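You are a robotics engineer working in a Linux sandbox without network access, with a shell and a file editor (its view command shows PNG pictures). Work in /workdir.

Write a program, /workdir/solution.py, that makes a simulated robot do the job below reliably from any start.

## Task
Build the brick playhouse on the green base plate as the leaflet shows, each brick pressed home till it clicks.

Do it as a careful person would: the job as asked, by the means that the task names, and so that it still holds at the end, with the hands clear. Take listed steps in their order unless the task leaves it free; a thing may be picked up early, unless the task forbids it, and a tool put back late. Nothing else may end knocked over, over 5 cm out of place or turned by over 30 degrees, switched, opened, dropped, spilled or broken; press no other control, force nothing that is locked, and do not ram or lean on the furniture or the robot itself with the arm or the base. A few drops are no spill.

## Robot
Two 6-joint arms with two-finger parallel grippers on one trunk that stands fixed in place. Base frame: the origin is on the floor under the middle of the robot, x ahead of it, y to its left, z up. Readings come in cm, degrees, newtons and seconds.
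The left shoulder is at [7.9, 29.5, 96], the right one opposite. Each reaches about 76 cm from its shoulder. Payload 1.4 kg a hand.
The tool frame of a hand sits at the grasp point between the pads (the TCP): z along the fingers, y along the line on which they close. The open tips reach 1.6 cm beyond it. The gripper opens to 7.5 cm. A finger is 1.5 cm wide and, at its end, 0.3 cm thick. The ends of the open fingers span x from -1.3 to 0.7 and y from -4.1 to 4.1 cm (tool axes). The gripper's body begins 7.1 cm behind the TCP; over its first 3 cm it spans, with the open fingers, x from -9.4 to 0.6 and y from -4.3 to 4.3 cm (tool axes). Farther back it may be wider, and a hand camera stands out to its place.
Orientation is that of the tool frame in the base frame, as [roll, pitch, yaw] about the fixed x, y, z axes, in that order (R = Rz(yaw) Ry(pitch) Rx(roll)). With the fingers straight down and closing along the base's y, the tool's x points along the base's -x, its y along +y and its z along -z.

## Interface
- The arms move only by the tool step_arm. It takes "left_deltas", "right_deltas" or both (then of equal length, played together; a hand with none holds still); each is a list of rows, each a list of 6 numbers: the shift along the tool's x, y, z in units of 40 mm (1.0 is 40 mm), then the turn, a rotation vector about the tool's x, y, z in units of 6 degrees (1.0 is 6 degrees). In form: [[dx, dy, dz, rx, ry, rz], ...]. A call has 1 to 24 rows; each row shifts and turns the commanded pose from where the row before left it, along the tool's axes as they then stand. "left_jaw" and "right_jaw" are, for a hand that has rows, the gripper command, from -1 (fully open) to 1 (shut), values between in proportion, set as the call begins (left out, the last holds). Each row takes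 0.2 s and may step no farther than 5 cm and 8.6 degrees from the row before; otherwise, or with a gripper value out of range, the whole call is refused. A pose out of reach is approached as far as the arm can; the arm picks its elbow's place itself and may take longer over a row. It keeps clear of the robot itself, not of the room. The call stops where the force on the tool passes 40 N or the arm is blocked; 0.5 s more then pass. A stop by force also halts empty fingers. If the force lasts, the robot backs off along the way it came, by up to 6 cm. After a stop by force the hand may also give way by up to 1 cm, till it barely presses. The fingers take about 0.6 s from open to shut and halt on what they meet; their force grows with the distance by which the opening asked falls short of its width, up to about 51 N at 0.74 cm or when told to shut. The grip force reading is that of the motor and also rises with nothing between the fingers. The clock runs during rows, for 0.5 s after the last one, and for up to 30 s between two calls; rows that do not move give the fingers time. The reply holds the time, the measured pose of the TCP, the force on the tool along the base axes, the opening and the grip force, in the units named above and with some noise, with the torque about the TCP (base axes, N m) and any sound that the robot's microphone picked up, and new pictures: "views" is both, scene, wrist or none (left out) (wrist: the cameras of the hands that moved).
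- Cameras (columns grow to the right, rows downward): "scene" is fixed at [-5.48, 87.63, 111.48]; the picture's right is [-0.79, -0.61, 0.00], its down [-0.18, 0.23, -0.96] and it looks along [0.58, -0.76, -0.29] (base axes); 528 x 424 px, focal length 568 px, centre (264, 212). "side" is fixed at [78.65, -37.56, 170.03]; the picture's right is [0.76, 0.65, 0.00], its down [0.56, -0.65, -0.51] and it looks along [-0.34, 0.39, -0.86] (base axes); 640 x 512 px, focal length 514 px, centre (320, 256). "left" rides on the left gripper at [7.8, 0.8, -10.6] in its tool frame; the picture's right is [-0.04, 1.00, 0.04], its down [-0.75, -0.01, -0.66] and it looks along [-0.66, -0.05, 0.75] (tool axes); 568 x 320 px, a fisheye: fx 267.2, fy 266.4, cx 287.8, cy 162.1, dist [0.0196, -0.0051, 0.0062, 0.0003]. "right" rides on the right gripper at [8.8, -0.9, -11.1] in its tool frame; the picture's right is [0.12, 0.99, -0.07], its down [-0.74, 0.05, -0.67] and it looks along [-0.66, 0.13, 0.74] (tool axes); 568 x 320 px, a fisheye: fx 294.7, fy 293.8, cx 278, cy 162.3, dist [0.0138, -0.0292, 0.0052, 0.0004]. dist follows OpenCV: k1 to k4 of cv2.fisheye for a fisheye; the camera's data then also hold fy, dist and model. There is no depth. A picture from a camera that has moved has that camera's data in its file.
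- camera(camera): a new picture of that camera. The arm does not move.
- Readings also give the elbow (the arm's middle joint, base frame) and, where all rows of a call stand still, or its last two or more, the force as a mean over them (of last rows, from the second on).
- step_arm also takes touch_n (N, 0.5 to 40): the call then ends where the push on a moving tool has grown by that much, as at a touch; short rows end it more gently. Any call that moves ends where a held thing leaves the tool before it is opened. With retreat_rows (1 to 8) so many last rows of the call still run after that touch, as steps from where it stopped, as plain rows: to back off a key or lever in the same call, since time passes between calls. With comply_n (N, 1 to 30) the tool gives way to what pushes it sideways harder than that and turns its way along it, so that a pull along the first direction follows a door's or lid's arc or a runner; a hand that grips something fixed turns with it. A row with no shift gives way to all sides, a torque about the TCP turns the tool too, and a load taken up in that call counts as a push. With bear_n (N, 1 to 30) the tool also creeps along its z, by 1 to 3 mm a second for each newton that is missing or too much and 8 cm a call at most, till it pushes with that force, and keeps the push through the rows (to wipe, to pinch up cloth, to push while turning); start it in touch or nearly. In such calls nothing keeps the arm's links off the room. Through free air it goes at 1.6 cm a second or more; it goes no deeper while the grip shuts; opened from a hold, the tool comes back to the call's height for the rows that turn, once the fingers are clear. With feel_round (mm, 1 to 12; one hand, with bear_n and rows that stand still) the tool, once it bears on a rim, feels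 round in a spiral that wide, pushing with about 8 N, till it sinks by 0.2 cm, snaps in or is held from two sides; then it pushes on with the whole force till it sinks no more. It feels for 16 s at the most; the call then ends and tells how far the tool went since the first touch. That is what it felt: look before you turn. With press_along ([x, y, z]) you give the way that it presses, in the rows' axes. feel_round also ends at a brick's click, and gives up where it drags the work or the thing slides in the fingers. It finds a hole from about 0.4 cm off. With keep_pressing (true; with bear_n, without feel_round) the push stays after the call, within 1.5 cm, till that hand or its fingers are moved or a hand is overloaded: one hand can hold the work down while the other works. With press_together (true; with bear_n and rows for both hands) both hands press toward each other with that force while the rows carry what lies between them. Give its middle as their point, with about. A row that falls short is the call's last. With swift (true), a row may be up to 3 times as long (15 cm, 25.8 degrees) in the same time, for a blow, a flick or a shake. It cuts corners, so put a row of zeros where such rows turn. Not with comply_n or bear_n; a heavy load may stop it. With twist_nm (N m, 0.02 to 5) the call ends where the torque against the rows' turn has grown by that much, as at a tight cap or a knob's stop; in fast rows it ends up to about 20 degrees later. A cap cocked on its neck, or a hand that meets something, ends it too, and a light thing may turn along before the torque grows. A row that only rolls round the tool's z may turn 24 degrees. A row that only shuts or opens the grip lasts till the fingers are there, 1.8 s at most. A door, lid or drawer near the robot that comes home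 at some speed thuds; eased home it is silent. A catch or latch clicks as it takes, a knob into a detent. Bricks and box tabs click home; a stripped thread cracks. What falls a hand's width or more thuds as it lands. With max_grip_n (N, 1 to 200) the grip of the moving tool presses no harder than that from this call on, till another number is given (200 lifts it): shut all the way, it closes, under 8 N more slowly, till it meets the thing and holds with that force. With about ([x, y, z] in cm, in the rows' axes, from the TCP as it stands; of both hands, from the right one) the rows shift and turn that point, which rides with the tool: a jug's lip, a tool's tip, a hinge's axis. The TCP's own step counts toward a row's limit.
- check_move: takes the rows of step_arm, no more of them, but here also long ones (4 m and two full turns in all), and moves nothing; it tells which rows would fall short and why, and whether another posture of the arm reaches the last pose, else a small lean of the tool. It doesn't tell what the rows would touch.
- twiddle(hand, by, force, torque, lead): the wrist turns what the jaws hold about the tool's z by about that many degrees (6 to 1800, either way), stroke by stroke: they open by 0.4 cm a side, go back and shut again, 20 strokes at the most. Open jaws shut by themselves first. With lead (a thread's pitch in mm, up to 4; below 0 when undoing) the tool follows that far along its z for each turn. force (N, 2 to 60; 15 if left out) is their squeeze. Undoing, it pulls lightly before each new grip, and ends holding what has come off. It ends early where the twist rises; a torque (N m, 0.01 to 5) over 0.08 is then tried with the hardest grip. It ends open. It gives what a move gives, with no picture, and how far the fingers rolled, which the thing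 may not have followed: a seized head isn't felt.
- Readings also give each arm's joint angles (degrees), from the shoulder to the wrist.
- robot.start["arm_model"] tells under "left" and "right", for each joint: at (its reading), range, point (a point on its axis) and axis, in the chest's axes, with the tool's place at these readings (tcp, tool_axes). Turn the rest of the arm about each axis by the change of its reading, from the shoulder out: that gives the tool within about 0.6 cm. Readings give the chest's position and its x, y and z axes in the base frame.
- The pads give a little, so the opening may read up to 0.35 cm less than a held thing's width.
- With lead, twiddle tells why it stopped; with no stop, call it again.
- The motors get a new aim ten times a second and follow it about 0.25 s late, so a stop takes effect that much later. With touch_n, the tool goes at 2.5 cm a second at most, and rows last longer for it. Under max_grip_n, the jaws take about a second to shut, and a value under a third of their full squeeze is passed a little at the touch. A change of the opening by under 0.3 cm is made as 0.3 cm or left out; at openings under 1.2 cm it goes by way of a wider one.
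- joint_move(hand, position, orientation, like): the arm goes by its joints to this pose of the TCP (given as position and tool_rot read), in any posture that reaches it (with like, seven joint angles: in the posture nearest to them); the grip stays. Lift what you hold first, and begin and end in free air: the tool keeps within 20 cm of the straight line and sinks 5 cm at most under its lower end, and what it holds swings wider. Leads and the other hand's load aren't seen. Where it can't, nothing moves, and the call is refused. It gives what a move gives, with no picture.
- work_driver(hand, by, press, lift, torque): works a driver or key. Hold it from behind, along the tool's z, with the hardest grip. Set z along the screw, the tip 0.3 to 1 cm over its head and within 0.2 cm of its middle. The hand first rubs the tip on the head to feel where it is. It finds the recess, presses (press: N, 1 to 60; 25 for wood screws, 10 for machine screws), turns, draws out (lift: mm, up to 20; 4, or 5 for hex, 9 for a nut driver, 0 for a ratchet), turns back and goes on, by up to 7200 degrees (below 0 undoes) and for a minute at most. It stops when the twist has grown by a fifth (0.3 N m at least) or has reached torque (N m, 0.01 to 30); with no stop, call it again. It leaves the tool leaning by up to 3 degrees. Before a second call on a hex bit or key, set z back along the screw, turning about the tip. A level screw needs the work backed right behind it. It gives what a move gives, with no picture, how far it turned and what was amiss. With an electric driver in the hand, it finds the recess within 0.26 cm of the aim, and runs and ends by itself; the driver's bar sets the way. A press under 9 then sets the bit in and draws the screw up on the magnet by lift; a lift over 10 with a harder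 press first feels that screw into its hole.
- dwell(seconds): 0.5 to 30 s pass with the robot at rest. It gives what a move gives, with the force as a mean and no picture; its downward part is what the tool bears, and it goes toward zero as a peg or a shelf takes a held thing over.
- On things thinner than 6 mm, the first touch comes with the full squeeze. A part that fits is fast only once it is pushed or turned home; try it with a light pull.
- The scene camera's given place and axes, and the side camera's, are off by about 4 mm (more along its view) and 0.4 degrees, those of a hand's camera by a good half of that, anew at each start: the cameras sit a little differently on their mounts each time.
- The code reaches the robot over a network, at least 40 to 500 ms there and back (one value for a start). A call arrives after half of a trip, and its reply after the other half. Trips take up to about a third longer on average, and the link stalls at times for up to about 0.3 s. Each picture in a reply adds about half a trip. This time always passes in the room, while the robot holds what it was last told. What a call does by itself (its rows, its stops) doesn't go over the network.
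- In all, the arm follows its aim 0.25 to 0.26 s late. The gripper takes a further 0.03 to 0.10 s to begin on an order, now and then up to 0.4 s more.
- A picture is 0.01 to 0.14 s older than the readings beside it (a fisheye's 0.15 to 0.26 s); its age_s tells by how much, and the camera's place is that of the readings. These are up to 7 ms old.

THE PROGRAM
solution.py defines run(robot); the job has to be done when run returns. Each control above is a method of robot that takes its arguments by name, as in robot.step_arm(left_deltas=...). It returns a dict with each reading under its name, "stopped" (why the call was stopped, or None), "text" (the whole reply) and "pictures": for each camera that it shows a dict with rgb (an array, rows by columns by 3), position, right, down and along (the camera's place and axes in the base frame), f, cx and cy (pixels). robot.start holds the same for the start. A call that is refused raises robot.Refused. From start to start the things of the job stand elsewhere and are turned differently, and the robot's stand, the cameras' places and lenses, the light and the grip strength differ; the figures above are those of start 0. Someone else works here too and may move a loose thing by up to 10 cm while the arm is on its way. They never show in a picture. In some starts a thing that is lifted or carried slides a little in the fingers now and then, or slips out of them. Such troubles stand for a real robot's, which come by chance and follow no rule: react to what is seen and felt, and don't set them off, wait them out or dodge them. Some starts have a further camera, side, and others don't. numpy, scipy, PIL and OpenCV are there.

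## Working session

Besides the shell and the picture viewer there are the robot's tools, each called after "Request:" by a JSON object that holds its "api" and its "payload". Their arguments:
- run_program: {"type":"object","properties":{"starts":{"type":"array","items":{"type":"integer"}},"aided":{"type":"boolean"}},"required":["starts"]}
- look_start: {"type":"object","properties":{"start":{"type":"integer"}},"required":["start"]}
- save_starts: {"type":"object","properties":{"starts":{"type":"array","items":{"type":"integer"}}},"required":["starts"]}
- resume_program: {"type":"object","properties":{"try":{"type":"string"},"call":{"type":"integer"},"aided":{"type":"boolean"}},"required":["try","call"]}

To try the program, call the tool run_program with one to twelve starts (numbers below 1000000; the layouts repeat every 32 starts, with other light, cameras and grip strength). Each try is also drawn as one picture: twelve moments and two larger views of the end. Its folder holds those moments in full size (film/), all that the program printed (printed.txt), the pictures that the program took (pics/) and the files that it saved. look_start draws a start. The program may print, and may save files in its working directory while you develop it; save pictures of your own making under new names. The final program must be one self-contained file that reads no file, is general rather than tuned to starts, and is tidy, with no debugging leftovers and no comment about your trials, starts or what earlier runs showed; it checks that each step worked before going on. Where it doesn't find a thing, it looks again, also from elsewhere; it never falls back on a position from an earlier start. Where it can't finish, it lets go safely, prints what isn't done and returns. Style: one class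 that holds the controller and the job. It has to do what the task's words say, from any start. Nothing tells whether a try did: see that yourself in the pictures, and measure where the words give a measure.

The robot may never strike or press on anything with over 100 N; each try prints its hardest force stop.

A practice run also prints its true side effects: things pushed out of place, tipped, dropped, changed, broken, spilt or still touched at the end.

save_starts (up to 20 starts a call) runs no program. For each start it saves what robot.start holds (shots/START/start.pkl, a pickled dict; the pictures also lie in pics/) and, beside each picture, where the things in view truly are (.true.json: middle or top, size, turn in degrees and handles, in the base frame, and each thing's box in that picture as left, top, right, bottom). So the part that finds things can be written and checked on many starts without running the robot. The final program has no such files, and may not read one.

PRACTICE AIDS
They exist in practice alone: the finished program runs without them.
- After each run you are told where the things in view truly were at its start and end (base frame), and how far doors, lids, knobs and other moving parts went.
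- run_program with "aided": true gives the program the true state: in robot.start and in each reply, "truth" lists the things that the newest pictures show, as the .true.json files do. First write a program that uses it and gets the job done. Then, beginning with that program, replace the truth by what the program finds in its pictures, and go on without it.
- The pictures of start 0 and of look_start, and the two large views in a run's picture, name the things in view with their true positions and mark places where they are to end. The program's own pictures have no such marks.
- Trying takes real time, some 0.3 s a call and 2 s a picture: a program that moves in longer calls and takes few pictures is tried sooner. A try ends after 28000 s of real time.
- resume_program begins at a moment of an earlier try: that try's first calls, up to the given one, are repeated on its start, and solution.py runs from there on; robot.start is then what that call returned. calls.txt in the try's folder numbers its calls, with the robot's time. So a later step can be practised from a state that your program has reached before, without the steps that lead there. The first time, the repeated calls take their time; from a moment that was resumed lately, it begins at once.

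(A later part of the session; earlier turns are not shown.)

```bash
cd /workdir; cat solution.py; wc -l dev/src/*.py; cat dev/wrap.py
```

```text
import sys; sys.path.insert(0,'/workdir/dev')
import sol, wrap
from sol import *
def job(b):
    def stop(s): raise LookupError
    type(b).recover=stop
    b.build()
def run(robot):
    wrap.main(sol, robot, job)
  192 dev/src/a_geom.py
  146 dev/src/b_parts.py
  206 dev/src/c_vision.py
  110 dev/src/d_find.py
  205 dev/src/e_bricks.py
   62 dev/src/f_plan.py
  109 dev/src/g_grips.py
  126 dev/src/k_moves.py
  147 dev/src/l_look.py
   76 dev/src/m_plan.py
  120 dev/src/n_hands.py
  183 dev/src/o_build.py
   94 dev/src/p_site.py
 1776 total
"""dev wrapper: logs every picture and call"""
import sys,pickle,time,os,traceback,copy
import numpy as np, cv2
cv2.setNumThreads(1)
np.set_printoptions(precision=2, suppress=True, linewidth=190)
def slim(parts): return [dict({k:v for k,v in vars(p).items() if k!='kind'},kind=p.kind.name) for p in parts]
T0=time.time(); MAXT=4
def make(sol):
    class Dev(sol.Builder):
        n=0; pics=0
        def play(s,hand,aims,**k):
            r=super().play(hand,aims,**k)
            with open('calls.pkl','ab') as f: pickle.dump(dict(n=s.robot.n,hand=hand,aim=s.aim[hand],aims=np.array(aims),reading=s.reading(hand),ok=r,k=k,reply={a:b for a,b in s.reply.items() if a not in('pictures','truth')}),f)
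            if s.reply.get('heard'): s.P('     heard',s.reply['heard'])
            if not r: print('   !! stopped',s.reply['stopped'],s.reply['text'][-200:] if not s.reply['stopped'] else '')
            return r
        def camera_reading(s,h): return super().camera_reading(h) if h in s.reply.get('pictures',{}) else np.eye(4)
        def state(s): return dict(errors=s.errors,plate=s.plate,mat=s.mat,built=len(s.built),loose=slim(s.loose),held=s.held and slim([s.held])[0],mount=s.mount,palette=s.palette,aim=s.aim,parked=s.parked)
        def picture(s,hand,*a):
            st=copy.deepcopy(s.state())
            v=super().picture(hand,*a)
            with open('views.pkl','ab') as f: pickle.dump(dict(i=s.pics,call=s.robot.n,hand=hand,reply=s.reply,before=st,plate=s.plate,errors=s.errors,studs=v.plate_studs),f)
            v.i=s.pics; s.pics+=1
            return v
        def P(s,*a): print('[%d|%d]'%(s.robot.n,s.pics),*a,flush=True)
        def tr(s,kind,p):
            from dbg import NAMES
            T=[t for t in s.reply.get('truth',[]) if NAMES[t['name']].name==kind.name and np.linalg.norm(np.array(t['centre'])-p)<3]
            return T[0] if T else None
        def pick_up(s,part,onward):
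            s.P('pick',part.kind.name,sol.middle_of(part),'lean %d sc %.2f'%(sol.lean(part.pose),part.score)); super().pick_up(part,onward)
        def lower(s,hand,part,goal):
            super().lower(hand,part,goal); s.P('  grip',hand,'sc %.2f slant %d'%(part.score,180-sol.lean(goal)),'miss',(s.tool(hand)-goal)[:3,3],{k:round(float(v),2) for k,v in s.longer.items()})
        def check_grip(s,view):
            p=s.held.pose; super().check_grip(view); d=sol.step_of(sol.inv(sol.shift(p[:3,3]))@s.held.pose@sol.inv(p)@sol.shift(p[:3,3]))
            s.P('  held sc %.2f'%s.held.score,d,'gap',s.gap(s.held.hand))
        def sight_seat(s,sp,**k):
            g=super().sight_seat(sp,**k); h=s.held.hand; T=s.tool(h); ax=sol.unit(T[:3,1]*(1,1,0))
            s.P('  seat',g.miss,'aside',np.array([np.cross(ax,-sol.Z),ax])@g.aside,'rot',sol.step_of(sol.inv(g.goal)@T)[3:].round(1),'Fz',s.reply[h+'_wrist_force'][2]); return g
        def put_down(s,pose): s.P('  put down',pose[:3,3],'lean %d'%sol.lean(pose)); super().put_down(pose)
        def engage(s,place,w): s.save(); super().engage(place,w); s.P('  engaged',s.sounds,'slant %d'%(180-sol.lean(s.tool(s.held.hand))))
        def press_home(s,hand,place): n=s.robot.n; super().press_home(hand,place); s.P('  HOME',s.sounds,s.robot.n-n)
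        def persist(s,name,step,*a):
            s.P('===',len(s.built),a[0].kind.name if a else name,'t',s.reply['time'],'cpu %d'%time.process_time(),'min %.1f'%((time.time()-T0)/60)); s.troubles=0
            s.save(); super().persist(name,step,*a)
        def recover(s):
            s.troubles+=1
            if s.troubles>MAXT or os.path.exists('/workdir/dev/STOP'): raise KeyboardInterrupt
            super().recover()
        def choose_site(s):
            p=super().choose_site(); s.P('site',s.plate[:2,3],'%d ->'%sol.heading(s.plate[:3,0]),p[:2,3],'%d'%sol.heading(p[:3,0]),s.site_costs(np.array([s.plate,s.plate@sol.turn(sol.Z,180),p])),s.slides_to(p[None])[1].sum()); return p
        def slide_plate(s,way): super().slide_plate(way); s.P('slid',s.plate[:2,3],'%d'%sol.heading(s.plate[:3,0]))
        def dump(s): return {k:v for k,v in vars(s).items() if k not in('robot','reply','yaws','loose','built','held','keep_free')}|dict(loose=slim(s.loose),built=len(s.built),held=s.held and slim([s.held])[0])
        def save(s): pickle.dump(s.dump(),open('state%d.pkl'%s.robot.n,'wb'))
        def restore(s,f):
            d=pickle.load(open(f,'rb')); BY={k.name:k for k in sol.KINDS}; vars(s).update(d)
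            s.loose=[sol.Record(**dict(p,kind=BY[p['kind']])) for p in d['loose']]; s.built=sol.HOUSE[:d['built']]; s.held=d.get('held') and sol.Record(**dict(d['held'],kind=BY[d['held']['kind']])); s.robot.n=int(f.split('state')[-1][:-4])
        def survey(s):
            super().survey(); import collections
            c=collections.Counter(p.kind.name for p in s.loose); c.subtract(s.needed())
            s.P('survey',{k:v for k,v in c.items() if v},np.sort([p.score for p in s.loose])[:4],'mat',s.mat.half); pickle.dump(s.state(),open('state.pkl','wb'))
    return Dev
class Count:
    def __init__(s,robot): s.r=robot; s.n=0; s.start=robot.start; s.Refused=robot.Refused
    def __getattr__(s,name):
        def f(**k):
            s.n+=1; return getattr(s.r,name)(**k)
        return f
def main(sol,robot,job=None):
    out=sys.stdout; sys.stdout=open('log.txt','w',buffering=1)
    b=make(sol)(Count(robot))
    try:
        if robot.start['time']>0:
            b.restore(open('/workdir/dev/resume.txt').read().strip())
        if job: job(b)
        elif robot.start['time']>0:
            if not b.built and b.site is None: b.persist('step 1',b.set_plate)
            for place in sol.HOUSE[len(b.built):]: b.persist('step',b.next_brick,place)
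        else: b.build()
    except BaseException: traceback.print_exc(file=open('tb.txt','w')); print('EXC',repr(sys.exc_info()[1]))
    b.P('END built',len(b.built),'t',b.reply['time'],'cpu %d'%time.process_time())
    sys.stdout=out; print('built',len(b.built))
```

```bash
cd /workdir; cat dev/src/o_build.py dev/src/p_site.py
```

```text
    # ------------------------------------------------------------ pressing a brick home

    def sight_seat(self, seat_pose, loaded=True):
        """From one picture of both the held part and the house: the tool's goal, and how far the part is from it."""
        view = self.picture(self.held.hand, loaded)
        self.check_grip(view)
        tool = self.tool(view.hand)
        goal = self.sight_house(view) @ seat_pose @ inv(self.held.pose) @ inv(view.tool) @ tool
        miss, ray = ((tool - goal) @ self.held.pose)[:3, 3], (view.pose - view.tool @ self.held.pose)[:3, 3]
        # A picture tells least along its rays; for a part that rests on the studs, their height makes up for that.
        aside = miss - ray * np.clip(miss[2] - LEAD_IN, -0.35, 0.25) / ray[2]
        return Record(seat=seat_pose, goal=goal, miss=miss, aside=aside * (1, 1, 0), twist=step_of(tool @ inv(goal))[3:])

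    def sight_house(self, view):
        """The plate's pose as exactly as a picture of it and of the bricks on it tells."""
        plate = view.pose @ view.plate
        result = fit(view, standing(plate, self.built), plate, (0.3, 0.3, 0.3, 1, 1, 1), self.carried() + self.loose, 0.15)
        if not view.plate_studs or not result:
            self.plate_lost = True
            raise RuntimeError('the base plate is not where it was')
        return result.motion @ plate

    def engage(self, place, way_round):
        """Sets the held brick on its studs, by sight and in small hops, and presses it onto them."""
        hand, seat_pose = self.held.hand, place.pose @ way_round
        if place.kind is SLOPE:
            seat_pose = seat_pose @ turn(Y, -0.4)       # the low end first, as no fingertip can press there
        beside = [other for other in self.built if other.pose[2, 3] == place.pose[2, 3] and (
            np.abs(other.pose - place.pose)[:2, 3] < (other.kind.size + place.kind.size)[:2] / 2 + 0.1).all()]
        away = sum(np.sign((place.pose - other.pose)[0, 3]) for other in beside) * self.plate[:3, 0]
        wall = max([other.kind.size[2] for other in beside], default=0)
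        self.travel(hand, shift(0.3 * away + (wall + 2.2) * Z) @ self.plate @ seat_pose @ inv(self.held.pose))
        for _ in range(3):
            seen = self.sight_seat(seat_pose, loaded=False)
            self.settle(hand, shift(0.3 * away + (wall + 1) * Z) @ seen.goal, 0.12, 0.3)
            if norm(seen.miss[:2] - 0.3 * away[:2]) < 0.8 and norm(seen.twist) < 3:
                break
        self.touches, self.sounds = self.touches + 1, []
        rest, stuck = self.leading(hand, shift(-0.04 * away + 0.2 * Z) @ seen.goal), 0
        for hop in range(14):
            way = [up(1.2) @ rest] * (hop > 0) + [up(0.4) @ rest, rest]
            if beside and seen.miss[2] > max(wall - 0.4, 0.5):
                way = [shift(0.3 * away + z * Z) @ rest for z in (wall + 0.9, max(wall - 1, 0.3))] + way[-2:]
            self.touch_down(hand, way)
            seen, last = self.sight_seat(seat_pose), seen
            stuck = stuck + 1 if hop and norm(seen.aside - last.aside) < 0.025 and norm(seen.aside) < 0.15 else 0
            if seen.miss[2] < 0.6 and self.press_in_hand(seen, stuck):
                return
            pivot = (rest @ self.held.pose)[:3, 3]
            rest = shift(pivot - 0.8 * seen.aside - 0.03 * away) @ turn(-0.6 * seen.twist) @ shift(-pivot) @ rest
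        raise RuntimeError(f'the {place.kind.name} does not go onto its studs')

    def touch_down(self, hand, way):
        """Leads the held part down through poses, then rubs it lightly on what it meets."""
        readings, point = reading_for(hand, np.array(way), self.errors[hand]), self.held.pose[:3, 3]
        forces = np.vstack([-1.0 * Z, ring(0.8, -1.5, 6), -3.5 * Z])
        self.play(hand, [*readings, *(pushing_aim(hand, readings[-1], point, force) for force in forces)],
                  stride=0.8, pause=1, views='wrist')

    def press_in_hand(self, seen, stuck):
        """Presses the held brick down if the studs seem to have caught it. Tells whether it may be let go."""
        held, off = self.held, norm(seen.aside) - 0.04 * stuck
        if self.held_low():
            # Pressed home, it would leave the fingertips jammed between itself and the next studs.
            return off < 0.05 and self.push(held.hand, up(LEAD_IN) @ seen.goal, held.pose[:3, 3], -5 * Z, stride=0.6)
        if off > 0.1:
            return False
        self.push(held.hand, seen.goal, held.pose[:3, 3], -(20 + 3 * stuck) * Z, stride=0.8, pause=1, views='wrist')
        return 'click' in self.sounds or stuck > 1 or self.sight_seat(seen.seat).miss[2] < seen.miss[2] - 0.13

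    def held_low(self):
        return apply(self.held_grip()[0], FINGER_RIM)[:, 2].min() < STUD_HEIGHT + 0.1 or self.held.kind.size[2] == FLAT

    def clicked(self):
        return self.sounds.count('click') > self.sounds.count('pop')

    def press_home(self, hand, place):
        """Presses on a brick's top with the shut fingertips, which leaves it free to sit level, till it clicks."""
        kind, pitches = place.kind, np.arange(-30, 31, 5)
        top = kind.studs.mean(axis=0) if len(kind.studs) else kind.size * Z
        for force in (22, 29, 34, None):
            view = self.picture(hand)
            plate = self.sight_house(view)
            if self.clicked():
                return
            evidence = colours_in(view, self.palette[hand])[kind.colour] * view.open
            part = fitted(view, kind, plate @ place.pose, np.eye(4), (0.3, 0.3, 0.3, 3, 3, 3), evidence,
                          standing(plate, self.built[:-1])[1:])
            if not force or not part or part.score < 0.45 or norm((part.pose - plate @ place.pose)[:2, 3]) > 0.4:
                break
            poses = self.tool(hand) @ turn(Y, pitches)
            tips = np.outer(np.clip(-poses[:, 2, 0] / 0.1, -1, 1), 0.55 * X) + (TIP + self.longer.get(hand, 0)) * Z
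            poses[:, :3, 3] = apply(plate @ place.pose, top[None]) - np.einsum('nij,nj->ni', poses[:, :3, :3], tips)
            best = (self.costs(hand, up(1) @ poses) + np.abs(pitches) / 25).argmin()
            self.follow(hand, [up(2) @ poses[best]], gap=0, pause=1)
            self.settle(hand, up(1.2) @ poses[best], 0.15, 0.5)
            rest = self.leading(hand, poses[best])
            self.touches += 1
            self.push(hand, rest, tips[best], np.outer((0, -2, -force, -force, -force, 0), Z), stride=1)
            self.follow(hand, [up(3) @ poses[best]], stride=1.5)
            self.play(hand, [], gap=FULL_GAP, pause=3, views='wrist')
        self.built.pop()
        self.miss(middle_of(Record(kind=kind, pose=plate @ place.pose)))
        self.scan(view)
        raise RuntimeError(f'the {kind.name} has not clicked')

    # ------------------------------------------------------------ the job

    def fetch(self, place):
        """Picks up the brick that is best for a seat, or else moves something that is in the way."""
        parts = self.find(place.kind)
        on_plate = [part for part in parts if part_clearance(self.house()[:1], middle_of(part) * (1, 1, 0)
                                                             + self.plate[2, 3] * Z) < 0.5]
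        parts = on_plate or parts
        outlooks = [self.outlook(place, self.plate, part) for part in parts]
        costs = [self.best_grip(part, outlook.onward).cost for part, outlook in zip(parts, outlooks)]
        part, outlook = parts[np.argmin(costs)], outlooks[np.argmin(costs)]
        if min(costs) < DEAD_END:
            return self.pick_up(part, outlook.onward)
        point = middle_of(part) if outlook.from_stop.min() < DEAD_END else (self.plate @ place.pose)[:3, 3]
        for other in sorted(self.loose, key=lambda other: part_clearance([other], point, 20)):
            if other is not part and norm(middle_of(other) - point) < 14:
                if self.best_grip(other, dict.fromkeys(SIDE, 0)).cost < DEAD_END:
                    self.keep_free = [Record(kind=PLATE, pose=shift(*point[:2], self.plate[2, 3]))]
                    return self.move_aside(other, self.plate)
        raise RuntimeError(f'there is no way to bring the {place.kind.name} to its seat')

    def add(self, place):
        """Takes the next step in bringing a brick to a seat. Tells whether it is home."""
        if not self.held:
            self.fetch(place)
            return False
        held = self.held
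        if held.kind is not place.kind:
            self.put_by(self.plate)
            return False
        self.keep_free = []
        cost, way_round = self.seat_costs(held.hand, place, self.plate, self.held_grip(), held.width)
        stop, stop_cost = self.best_stop(self.outlook(place, self.plate))
        if min(stop_cost + 1, DEAD_END) < cost[0]:
            self.put_down(stop)
            return False
        self.engage(place, way_round[0])
        self.follow(held.hand, [up(0.1) @ self.tool(held.hand)], stride=2)
        self.let_go(held.hand, held.width + (0.2 if self.held_low() else 0.7))
        self.built.append(place)
        return True

    def persist(self, name, step, *arguments):
        """Repeats a step till it tells that it is done, and puts things right where it goes wrong."""
        for _ in range(30):
            try:
                if self.plate_lost:
                    self.find_plate()
                if step(*arguments):
                    return
            except RuntimeError as trouble:
                print(f'{name}: {trouble}; trying again')
                self.recover()
        raise LookupError(f'{name} could not be done')

    def recover(self):
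        held = self.held
        if held and self.gap(held.hand) < held.width - 0.9:
            self.held = None
            self.miss(self.tool(held.hand)[:3, 3])

    def next_brick(self, place):
        if not any(place is other for other in self.built) and not self.add(place):
            return False
        self.press_home(self.working, place)
        return True

    def build(self):
        for hand in SIDE:
            self.park(hand)
        self.survey()
        self.persist('step 1', self.set_plate)
        for place in HOUSE:
            self.persist(f'step {place.step}', self.next_brick, place)
        for hand in SIDE:
            self.park(hand)

    # ------------------------------------------------------------ where to build

    def site_costs(self, sites):
        """What it would cost to build the house with the plate at each of these poses."""
        pitches = turn(Z, [[0], [180]]) @ turn(Y, np.array([-34, -22, -11, 0, 11, 22, 34]))
        grips = pitches.reshape(-1, 4, 4) @ FINGERS_DOWN @ up(-TIP)
        tips = np.array([shift(HOUSE[n].pose[:3, 3] + rise * Z)
                         for n, rise in ((1, 0.5), (4, 2), (6, 2), (2, 0.5), (13, 4), (14, 4), (17, 4))])
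        fetching = []
        for hand in SIDE:
            seats = 2 * self.costs(hand, sites[:, None, None] @ tips[:, None] @ grips).min(axis=2)
            away = np.array([norm((middle_of(part) - SHOULDER[hand])[:2]) for part in self.loose])
            fetching.append(np.minimum(seats, 60)[..., None] + (REGRIP + 1) * np.clip((away - 48) / 10, 0, 1))
        return np.min(fetching, axis=0).mean(axis=1).sum(axis=1)

    def slides_to(self, sites):
        """The plate's poses on the way to each site, either way round, and which loose bricks lie in that way."""
        shares = np.linspace(0, 1, 9)
        angles = (heading(sites[:, :3, 0]) - heading(self.plate[:3, 0]) + 90) % 180 - 90
        ways = (shift((sites - self.plate)[:, None, :3, 3] * (1, 1, 0) * shares[:, None]) @ self.plate
                @ turn(Z, np.outer(angles, shares)))
        room = [outside(PLATE.body, apply(inv(ways), apply(part.pose, part.kind.edges[::5, 0])) * (1, 1, 0)).min(axis=2)
                for part in self.loose]
        return ways, (np.array(room) < 0.5 + 0.9 * shares ** 2)[..., 1:].any(axis=2).T

    def best_pinch(self, way):
        """The best hand and grip on the plate's studs for sliding it along a way, and their cost."""
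        grips, options = plate_grips(), []
        for hand in SIDE:
            costs = self.costs(hand, np.array([way[0], up(3) @ way[0], way[4], way[-1]])[:, None] @ grips).sum(axis=0) / 2
            usable = costs < NEVER / 2
            room = part_clearance(self.loose, apply(way[::4, None] @ grips[usable], hand_points(6, 2)))
            costs[usable] += tightness(room.min(axis=(0, 2), initial=3) - 0.5)
            costs += norm(grips[:, :2, 3]) / 20
            options.append(Record(hand=hand, grip=grips[costs.argmin()], cost=costs.min()))
        return min(options, key=lambda option: option.cost)

    def choose_site(self):
        """Where to build: where the plate lies, unless the arms reach another place on the mat much better."""
        depth, width = self.mat.half
        spots = apply(self.mat.pose, grid(np.arange(7 - depth, depth - 7, 2.5), np.arange(-16, 17, 4), [0]))
        sites = (shift(spots)[:, None] @ turn(Z, heading(self.mat.pose[:3, 0]) + np.arange(0, 360, 18))).reshape(-1, 4, 4)
        sites = sites[off_mat(self.mat, apply(sites, PLATE.body.corners)).max(axis=1) < -0.5]
        ways, blocking = self.slides_to(sites)
        costs = self.site_costs(sites) + SLIDE + REGRIP * blocking.sum(axis=1) + norm((sites - self.plate)[:, :2, 3]) / 5
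        here = self.plate @ turn(Z, [0, 180])
        best = min(zip(self.site_costs(here), here), key=lambda option: option[0])
        for index in np.argsort(costs)[:40]:
            if costs[index] < best[0] - 1:
                option = costs[index] + self.best_pinch(ways[index]).cost, sites[index]
                best = min(best, option, key=lambda option: option[0])
        return best[1]

    def set_plate(self):
        """Takes the next step in bringing the plate to a good site. Tells whether it is there."""
        if self.site is None:
            self.site = self.choose_site()
        (way,), (blocking,) = self.slides_to(self.site[None])
        self.keep_free = [Record(kind=PLATE, pose=pose) for pose in way]
        if self.held:
            self.put_by(self.site)
        elif norm((way[-1] - way[0])[:2, 3]) < 2.5 and way[-1, :3, 0] @ way[0, :3, 0] > 0.97:
            self.keep_free = []
            self.plate = self.plate @ turn(Z, 180 * (self.plate[:3, 0] @ self.site[:3, 0] < 0))
            return True
        elif blocking.any():
            self.move_aside(min(itertools.compress(self.loose, blocking),
                                key=lambda part: self.best_grip(part, dict.fromkeys(SIDE, 0)).cost), self.site)
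        else:
            self.slide_plate(way)
        return False

    def slide_plate(self, way):
        """Pinches a line of the plate's studs and leads it along a way."""
        pinch = self.best_pinch(way)
        if pinch.cost > DEAD_END:
            self.site = None
            raise RuntimeError('there is no way to grip the base plate')
        hand, grip, width = pinch.hand, pinch.grip, 3 * PITCH + 2 * STUD_RADIUS
        self.travel(hand, up(2.5) @ way[0] @ grip, width + 0.33)
        plate = self.sight_house(self.picture(hand))
        if not alike(plate, way[0]):
            self.site = None
            raise RuntimeError('the base plate has been moved')
        self.settle(hand, up(0.9) @ plate @ grip, 0.07, 0.25)
        self.touches += 1
        self.push(hand, self.leading(hand, plate @ grip), TIP * Z, np.outer((0, -3), Z), stride=0.4)
        self.play(hand, [], gap=width - 1, pause=2)
        if abs(self.gap(hand) - width + 0.1) < 0.3:
            self.follow(hand, way[1:] @ inv(self.plate) @ self.tool(hand), stride=1.2, pause=1)
        self.let_go(hand, self.gap(hand) + 0.42)
        self.plate = self.plate if abs(self.gap(hand) - width - 0.3) > 0.3 else way[-1]
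        self.scan(self.look_at(self.plate[:3, 3], 24, hand=hand))
```

```bash
cd /workdir; cat dev/src/k_moves.py dev/src/l_look.py dev/src/m_plan.py
```

```text
# ---------------------------------------------------------------- the controller and the job

PARKED = {hand: shift(24, 50 * side, 101) @ turn(Z, 45 * side) @ FINGERS_DOWN for hand, side in SIDE.items()}
STILL = [0.0] * 6
SURE = 0.72                                      # the score above which a brick is taken as found


class Builder:
    """Finds the bricks with the hands' cameras and presses them onto the plate in the leaflet's order.

    A step that went wrong raises RuntimeError; whoever can try it another way catches that.
    """

    def __init__(self, robot):
        self.robot, self.reply, self.sounds = robot, robot.start, []
        self.aim = {hand: self.reading(hand) for hand in SIDE}
        self.mount = {hand: inv(self.reading(hand)) @ self.camera_reading(hand) for hand in SIDE}
        self.errors = {hand: np.zeros(len(ERROR_SPREAD)) for hand in SIDE}
        self.sightings, self.palette, self.parked = [], {}, set()
        self.plate = self.mat = self.held = None
        self.built, self.loose, self.doubts = [], [], []
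        self.area = self.searched = None
        self.yaws = itertools.cycle((0, 50, -50, 20, 85, -85, -20))
        self.longer, self.keep_free, self.touches = {}, [], 0
        self.site, self.plate_lost, self.working = None, False, None

    # ------------------------------------------------------------ readings

    def reading(self, hand):
        pose = shift(self.reply[hand + '_position'])
        pose[:3, :3] = Rotation.from_euler('xyz', self.reply[hand + '_tool_rot'], degrees=True).as_matrix()
        return pose

    def camera_reading(self, hand):
        lens = self.reply['pictures'][hand]
        pose = shift(lens['position'])
        pose[:3, :3] = Rotation.from_matrix(np.transpose([lens['right'], lens['down'], lens['along']])).as_matrix()
        return pose

    def tool(self, hand):
        return true_pose(hand, self.reading(hand), self.errors[hand])

    def gap(self, hand):
        return self.reply[hand + '_finger_gap']

    def open_gap(self, hand):
        return None if self.held and self.held.hand == hand else FULL_GAP

    def house(self):
        return [] if self.plate is None else standing(self.plate, self.built)

    def carried(self):
        held = self.held
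        return [Record(kind=held.kind, pose=self.tool(held.hand) @ held.pose)] if held else []

    # ------------------------------------------------------------ moving

    def play(self, hand, aims, stride=4.0, gap=None, pause=0, **options):
        """Leads the commanded pose through the aims. Tells whether the arm went all the way."""
        rows = rows_through([self.aim[hand], *aims], stride) + [STILL] * pause
        if gap is not None:
            options[hand + '_jaw'] = float(np.clip(1 - 2 * gap / FULL_GAP, -1, 1))
        self.parked.discard(hand)
        for first in range(0, len(rows), 24):
            self.reply = self.robot.step_arm(**{hand + '_deltas': rows[first:first + 24]}, **options)
            self.sounds += re.findall('click|pop', str(self.reply.get('heard')))
            if self.reply['stopped'] or 'out of reach' in self.reply['text']:
                self.aim[hand] = self.reading(hand)
                return False
        self.aim[hand] = aims[-1] if len(aims) else self.aim[hand]
        return True

    def follow(self, hand, poses, **options):
        """Moves the tool through true poses."""
        if not self.play(hand, reading_for(hand, np.array(poses), self.errors[hand]), **options):
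            raise RuntimeError(f'the {hand} arm was stopped: {self.reply["stopped"] or "out of reach"}')

    def settle(self, hand, goal, aside=0.06, upward=0.15):
        """Corrects the aim, against the joints' friction and sag, till the tool is at the goal."""
        wanted = reading_for(hand, goal, self.errors[hand])
        for _ in range(7):
            miss = (wanted - self.reading(hand))[:3] @ (0, 0, TIP, 1)
            if norm(miss[:2]) < aside and abs(miss[2]) < upward:
                break
            joints = joints_for(hand, np.array([self.aim[hand], wanted, self.reading(hand)]))
            aim = tool_pose(hand, joints[0] + 0.85 * (joints[1] - joints[2]))
            if norm((aim - wanted)[:3, 3]) > 2 or not self.play(hand, [aim], stride=0.3):
                break

    def push(self, hand, pose, point, force, **options):
        """Has the tool, held at about that true pose, push with a force at a point of its own."""
        reading = reading_for(hand, pose, self.errors[hand])
        return self.play(hand, [pushing_aim(hand, reading, point, f) for f in np.atleast_2d(force)], **options)

    def clearance(self, points):
        return np.minimum(room_clearance(self.mat, points), part_clearance(self.house() + self.loose, points))

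    def travel(self, hand, goal, gap=None):
        """Goes to a pose by the shortest way that keeps the hand and its load well clear of things."""
        if goal is not PARKED[hand]:
            self.park(OTHER[hand])
            self.working = hand
        points = hand_points(round(max(gap or 0, self.gap(hand))), 2)
        if self.held and self.held.hand == hand:
            points = np.vstack([points, apply(self.held.pose, self.held.kind.edges[::3, 0])])
        best = None
        for path in routes(hand, self.reading(hand), reading_for(hand, goal, self.errors[hand])):
            room = np.full(len(path), 3.0)
            if self.mat:
                room = self.clearance(apply(true_pose(hand, path, self.errors[hand]), points)).min(axis=1)
            cost = (norm(np.diff(path[:, :3, 3], axis=0)).sum() + 10 * (np.maximum(2.5 - room, 0) ** 2).sum()
                    + 1000 * max(min(room[0], room[-1], 1.2) - room.min(), 0))
            if best is None or cost < best.cost:
                best = Record(cost=cost, path=path, room=room)
            if room.min() > 2.5:
                break
        if best.room.min() < min(best.room[0], best.room[-1], 0.5) - 0.3:
            raise RuntimeError(f'there is no clear way for the {hand} arm')
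        self.follow(hand, true_pose(hand, best.path[1:], self.errors[hand]), gap=gap)

    def park(self, hand):
        if hand not in self.parked:
            self.travel(hand, PARKED[hand])
            self.parked.add(hand)

    # ------------------------------------------------------------ looking

    def picture(self, hand, loaded=False):
        """The last call's picture, or else a new one. Where it shows the plate, that tells of the arm's errors."""
        if hand not in self.reply['pictures']:
            self.play(hand, [], pause=1, views='wrist')
        view = make_view(self.reply['pictures'][hand], self.tool(hand),
                         self.mount[hand] @ nudge(self.errors[hand][7:]), self.gap(hand))
        view.hand, view.reading = hand, self.camera_reading(hand) @ inv(self.mount[hand])
        self.locate(view)
        pose, view.plate_studs = self.track_plate(view)
        if self.plate is None and not view.plate_studs:
            return view
        view.plate = inv(view.pose) @ (pose if view.plate_studs else self.plate)
        if view.plate_studs >= 25 and not loaded:
            self.sightings.append(Record(hand=hand, reading=view.reading, mount=self.mount[hand], plate=view.plate,
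                                         touches=self.touches))
            del self.sightings[25:-25]
            self.errors = arm_errors(self.sightings, self.errors)
            self.locate(view)
        pose = view.pose @ view.plate
        if view.plate_studs and (self.plate is None or norm((pose - self.plate)[:2, 3]) > 2 or self.mat is None
                                 or detail_at(view, pose[:3, 3]) > 8 and unit(view.plate[:3, 3])[2] > 0.85):
            self.plate = shift(pose[:3, 3]) @ turn(Z, heading(pose[:3, 0]))
            if self.mat:
                self.mat.pose[2, 3] += (pose[2, 3] - self.mat.pose[2, 3]) / (4 if self.palette else 2)
        return view

    def locate(self, view):
        errors = self.errors[view.hand]
        view.tool = true_pose(view.hand, view.reading, errors)
        view.pose = view.tool @ self.mount[view.hand] @ nudge(errors[7:])

    def track_plate(self, view):
        """The plate's pose in a picture, and the number of its studs that were seen."""
        known = sum(sighting.hand == view.hand for sighting in self.sightings) >= 3
        spread = (0.6, 0.6, 0.4, 1, 1, 3) if known else (2, 2, 2, 4, 4, 5)
        blockers = self.loose + self.carried()
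        if self.plate is None:
            return search_plate(view, SHOULDER[view.hand][2] - 21, 0, [], spread, [])
        pose, studs = fit_plate(view, self.plate, self.built, spread, blockers, 0.55)
        if studs >= 12:
            return pose, studs
        pose, studs = search_plate(view, self.mat.pose[2, 3] if self.mat else self.plate[2, 3],
                                   heading(self.plate[:3, 0]), self.built, spread, blockers)
        return pose, studs * (studs >= 20)

    def look_at(self, point, distance, yaw=0, hand=None):
        """Takes a picture of a point from about that far, with the hand turned by about yaw."""
        hand = hand or ('left' if point[1] > 0 else 'right')
        pitches, rolls, yaws, stretch = grid(range(-20, 61, 10), (-20, 0, 20), range(-105, 106, 15),
                                             (0.85, 1, 1.15, 1.3, 1.5, 1.8, 2.2)).T
        poses = (turn(Z, heading(point - SHOULDER[hand])) @ turn(Y, -pitches) @ turn(X, rolls)
                 @ turn(Z, yaws) @ FINGERS_DOWN)
        cameras = poses @ self.mount[hand] @ turn(X, 15)
        poses = shift(point - cameras[:, :3, 3] - cameras[:, :3, 2] * (distance * stretch)[:, None]) @ poses
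        cost = (3 * np.abs(stretch - 1) + ((180 - lean(cameras)) / 35) ** 2 + np.abs(yaws - yaw) / 40
                + np.hypot(pitches, 2 * rolls) / 60)
        usable = np.flatnonzero(slack(hand, reading_for(hand, poses, self.errors[hand], 1)) > 2)
        room = self.clearance(apply(poses[usable], hand_points(4, 2)))
        height = poses[usable, 2, 3] - self.mat.pose[2, 3]
        usable = usable[(room.min(axis=1) > 2.5) & (height > (6 if self.palette else 10))]
        if not len(usable):
            raise RuntimeError(f'the {hand} hand cannot look there')
        self.travel(hand, poses[usable[cost[usable].argmin()]], self.open_gap(hand))
        return self.picture(hand)

    def find_plate(self):
        """Looks over the table from above the robot's edge of it till the plate is seen."""
        for (x, y, z, pitch), hand in itertools.product(
                ((30, 12, 98, 0), (34, 0, 96, 15), (34, 30, 96, 10), (24, 5, 98, -15), (44, 15, 96, 20)), SIDE):
            self.travel(hand, shift(x, y * SIDE[hand], z) @ turn(Y, -pitch) @ FINGERS_DOWN, self.open_gap(hand))
            view = self.picture(hand)
            if view.plate_studs >= 20:
                self.plate_lost = False
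                return view
        raise LookupError('the base plate is not to be seen')

    def survey(self):
        """Learns the arms' errors from the plate, then maps the mat and the bricks on and round it."""
        views = [self.find_plate()]
        self.mat = Record(pose=shift(self.plate[:3, 3]), half=np.array([7, 70]))
        for hand in (views[0].hand, OTHER[views[0].hand]):
            for distance, yaw in ((28, 0), (22, 75), (20, 0), (22, -75), (30, -30), (25, 40), (33, 10), (25, -50)):
                if sum(sighting.hand == hand for sighting in self.sightings) < 5:
                    views.append(self.look_at(self.plate[:3, 3], distance, yaw, hand))
        side = SIDE[views[-1].hand]
        for x, y in ((-0.8, 0.35), (-0.8, 0.9), (0.4, 0.85), (-0.8, -0.35), (-0.8, -0.9), (0.4, -0.85)):
            self.map_mat(views)
            views.append(self.look_at((self.mat.pose @ shift(*(self.mat.half * (x, y * side)), 0))[:3, 3], 27))
        self.map_mat(views)
        (depth, width), step = self.mat.half, 2.0
        self.area = apply(self.mat.pose, grid(np.arange(-depth - 5, depth, step), np.arange(-width - 12, width + 12, step), [1]))
        self.searched = np.zeros(len(self.area))
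        self.palette = {hand: palette_of([view for view in views if view.hand == hand], self.mat) for hand in SIDE}
        for view in views[::-1]:
            self.scan(view)
        for _ in range(10):
            if all(len(self.sure(kind)) >= self.needed().count(kind.name) for kind in KINDS):
                break
            self.look_further(KINDS)

    def map_mat(self, views):
        for view in views:
            self.locate(view)
        self.mat = mat_in(views, up(self.mat.pose[2, 3] - self.plate[2, 3]) @ self.plate)

    def needed(self):
        return [place.kind.name for place in HOUSE[len(self.built):]]

    def sure(self, kind):
        return [part for part in self.loose if part.kind is kind and part.score > SURE]

    def scan(self, view):
        """Brings the list of loose bricks up to date from a picture."""
        kinds, house = [kind for kind in KINDS if kind.name in self.needed()], standing(view.pose @ view.plate, self.built)
        self.loose = find_bricks(view, self.palette[view.hand], self.mat, house, self.carried(), self.loose, kinds)
        self.searched += np.minimum(detail_at(view, self.area) / 11, 1) ** 5 * in_sight(view, self.area, house[1:])

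    def look_further(self, kinds):
        """Takes one more look: at a doubtful brick like those kinds, or else where least has been seen."""
        colours = {kind.colour for kind in kinds}
        for part in sorted(self.loose, key=lambda part: -part.score):
            point = middle_of(part)
            looks = sum(norm(point - other) < 3 for other in self.doubts)
            if part.score <= SURE and part.kind.colour in colours and looks < 2:
                self.doubts.append(point)
                return self.scan(self.look_at(point, 20, (0, 60)[looks]))
        closeness = np.exp(-0.5 * (norm(self.area - self.area[:, None]) / 4) ** 2)
        least = (closeness @ np.sqrt(self.searched) / closeness.sum(axis=1)).argmin()
        self.searched += 0.3 * closeness[least]
        return self.scan(self.look_at(self.area[least], 24, next(self.yaws)))

    def miss(self, point):
        """Notes that a brick is no longer at a point, so that the search begins again round it."""
        self.searched = np.minimum(self.searched + 0.5, (norm(self.area - point) / 22) ** 3)
        self.doubts = []

    def find(self, kind):
        """The loose bricks of a kind, after a search if any are missing."""
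        for looks in range(30):
            likely = [part for part in self.loose if part.kind is kind and part.score > max(SURE - 0.03 * looks, 0.55)]
            if len(likely) >= (self.needed().count(kind.name) if looks < 3 else 1):
                return likely
            self.look_further([kind])
        raise LookupError(f'no {kind.name} is to be found')

    # ------------------------------------------------------------ planning

    def costs(self, hand, poses):
        return hand_costs(hand, self.errors[hand], self.mat, poses)

    def seat_costs(self, hand, place, plate, grips, widths):
        """For each grip, the cost of pressing the part home with it, and the way round that goes with that."""
        turns = turn(Z, np.arange(0, 360, 360 / place.kind.symmetry))
        poses = (plate @ place.pose @ turns)[:, None] @ grips
        costs = (self.costs(hand, poses) + self.costs(hand, up(3) @ poses)) + NEVER * ~fit_to_press(place.kind, grips)
        usable = costs < NEVER
        beside = [p for p in self.built if p.pose[2, 3] + p.kind.size[2] > place.pose[2, 3] + 0.1]
        room = elbow_room(self.mat, standing(plate, beside)[1:] + self.loose, poses[usable],
                          np.broadcast_to(widths, usable.shape)[usable])
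        costs[usable] += tightness(room)
        return costs.min(axis=0), turns[costs.argmin(axis=0)]

    def free_spots(self, kind, leaving):
        """A few clear places on the mat: some handy for either arm, some for both."""
        depth, width = self.mat.half - 1 - 0.8 * kind.body.radius
        spots = apply(self.mat.pose, grid(np.arange(-depth, depth, 1.5), np.arange(-width, width, 1.5), [0]))
        parts = [part for part in self.house() + self.loose + self.keep_free if part is not leaving]
        room = part_clearance(parts, spots + 0.5 * Z, 10) - kind.body.radius
        left, right = (np.abs(norm((spots - SHOULDER[hand])[:, :2]) - 36) for hand in SIDE)
        chosen = []
        for away in (left, right, np.maximum(left, right)) * 3:
            cost = (away / 12) ** 2 + 6 * np.exp(-room / 1.2) + NEVER * (room < 0.4)
            cost += 3 * sum(norm(spots - spot) < 4 for spot in chosen)
            if cost.min() < NEVER:
                chosen.append(spots[cost.argmin()])
        if not chosen:
            raise RuntimeError('there is no free place on the mat')
        return np.array(chosen)

    def outlook(self, place, plate, part=None):
        """What is still to be paid on the way to a seat: from each grip, and from each place to put the part by."""
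        kind, grips = place.kind, GRIPS[place.kind.name]
        upright = lean((part or self.carried()[0]).pose) < 45
        downs = [-Z] if upright else [-Z] + [side * down for down in (X, Y) for side in (1, -1)
                                             if kind.shape != 'slope' or side * down[0] >= 0]
        rests = np.array([resting(kind, down) for down in downs])
        off_ground = apply(rests[:, None] @ grips.poses, HAND_CORNERS)[..., 2].min(axis=-1) > 0.05
        spots = shift(self.free_spots(kind, part))[:, None] @ turn(Z, np.arange(0, 360, 20))
        stops = spots.reshape(-1, 1, 4, 4) @ rests
        at_stop, direct = {}, {}
        for hand in SIDE:
            costs = np.full(stops.shape[:2] + grips.costs.shape, NEVER)
            rest, grip = np.nonzero(off_ground)
            costs[:, rest, grip] = self.costs(hand, stops[:, rest] @ grips.poses[grip])
            at_stop[hand] = costs.reshape(-1, len(grips.costs))
            direct[hand] = self.seat_costs(hand, place, plate, grips.poses, grips.widths)[0]
        onward = direct
        for _ in range(4):
            from_stop = REGRIP + np.min([at_stop[hand] + grips.costs + onward[hand] for hand in SIDE], axis=(0, 2),
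                                        initial=DEAD_END)
            by_stop = {hand: (at_stop[hand] + from_stop[:, None]).min(axis=0) for hand in SIDE}
            onward = {hand: np.minimum(direct[hand], by_stop[hand]) for hand in SIDE}
        return Record(onward=onward, by_stop=by_stop, stops=stops.reshape(-1, 4, 4), from_stop=from_stop)

    def best_grip(self, part, onward, last=None):
        """The best way to pick a part up, given what each grip costs from there on; last is kept if nearly as good."""
        grips, options = GRIPS[part.kind.name], []
        others = [other for other in self.house() + self.loose if other is not part]
        poses = part.pose @ grips.poses
        for hand in SIDE:
            costs = np.maximum(self.costs(hand, poses), self.costs(hand, up(3) @ poses)) + grips.costs + onward[hand]
            room, usable = np.zeros(len(costs)), costs < NEVER
            room[usable] = elbow_room(ground_under(self.mat, part), others, poses[usable], grips.widths[usable])
            costs += tightness(room)
            if last and last.hand == hand:
                costs -= alike(last.pose, poses)
            index = costs.argmin()
            options.append(Record(hand=hand, cost=costs[index], width=grips.widths[index], room=room[index],
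                                  pose=poses[index] @ up(-self.longer.get(hand, 0))))
        return min(options, key=lambda option: option.cost)
```

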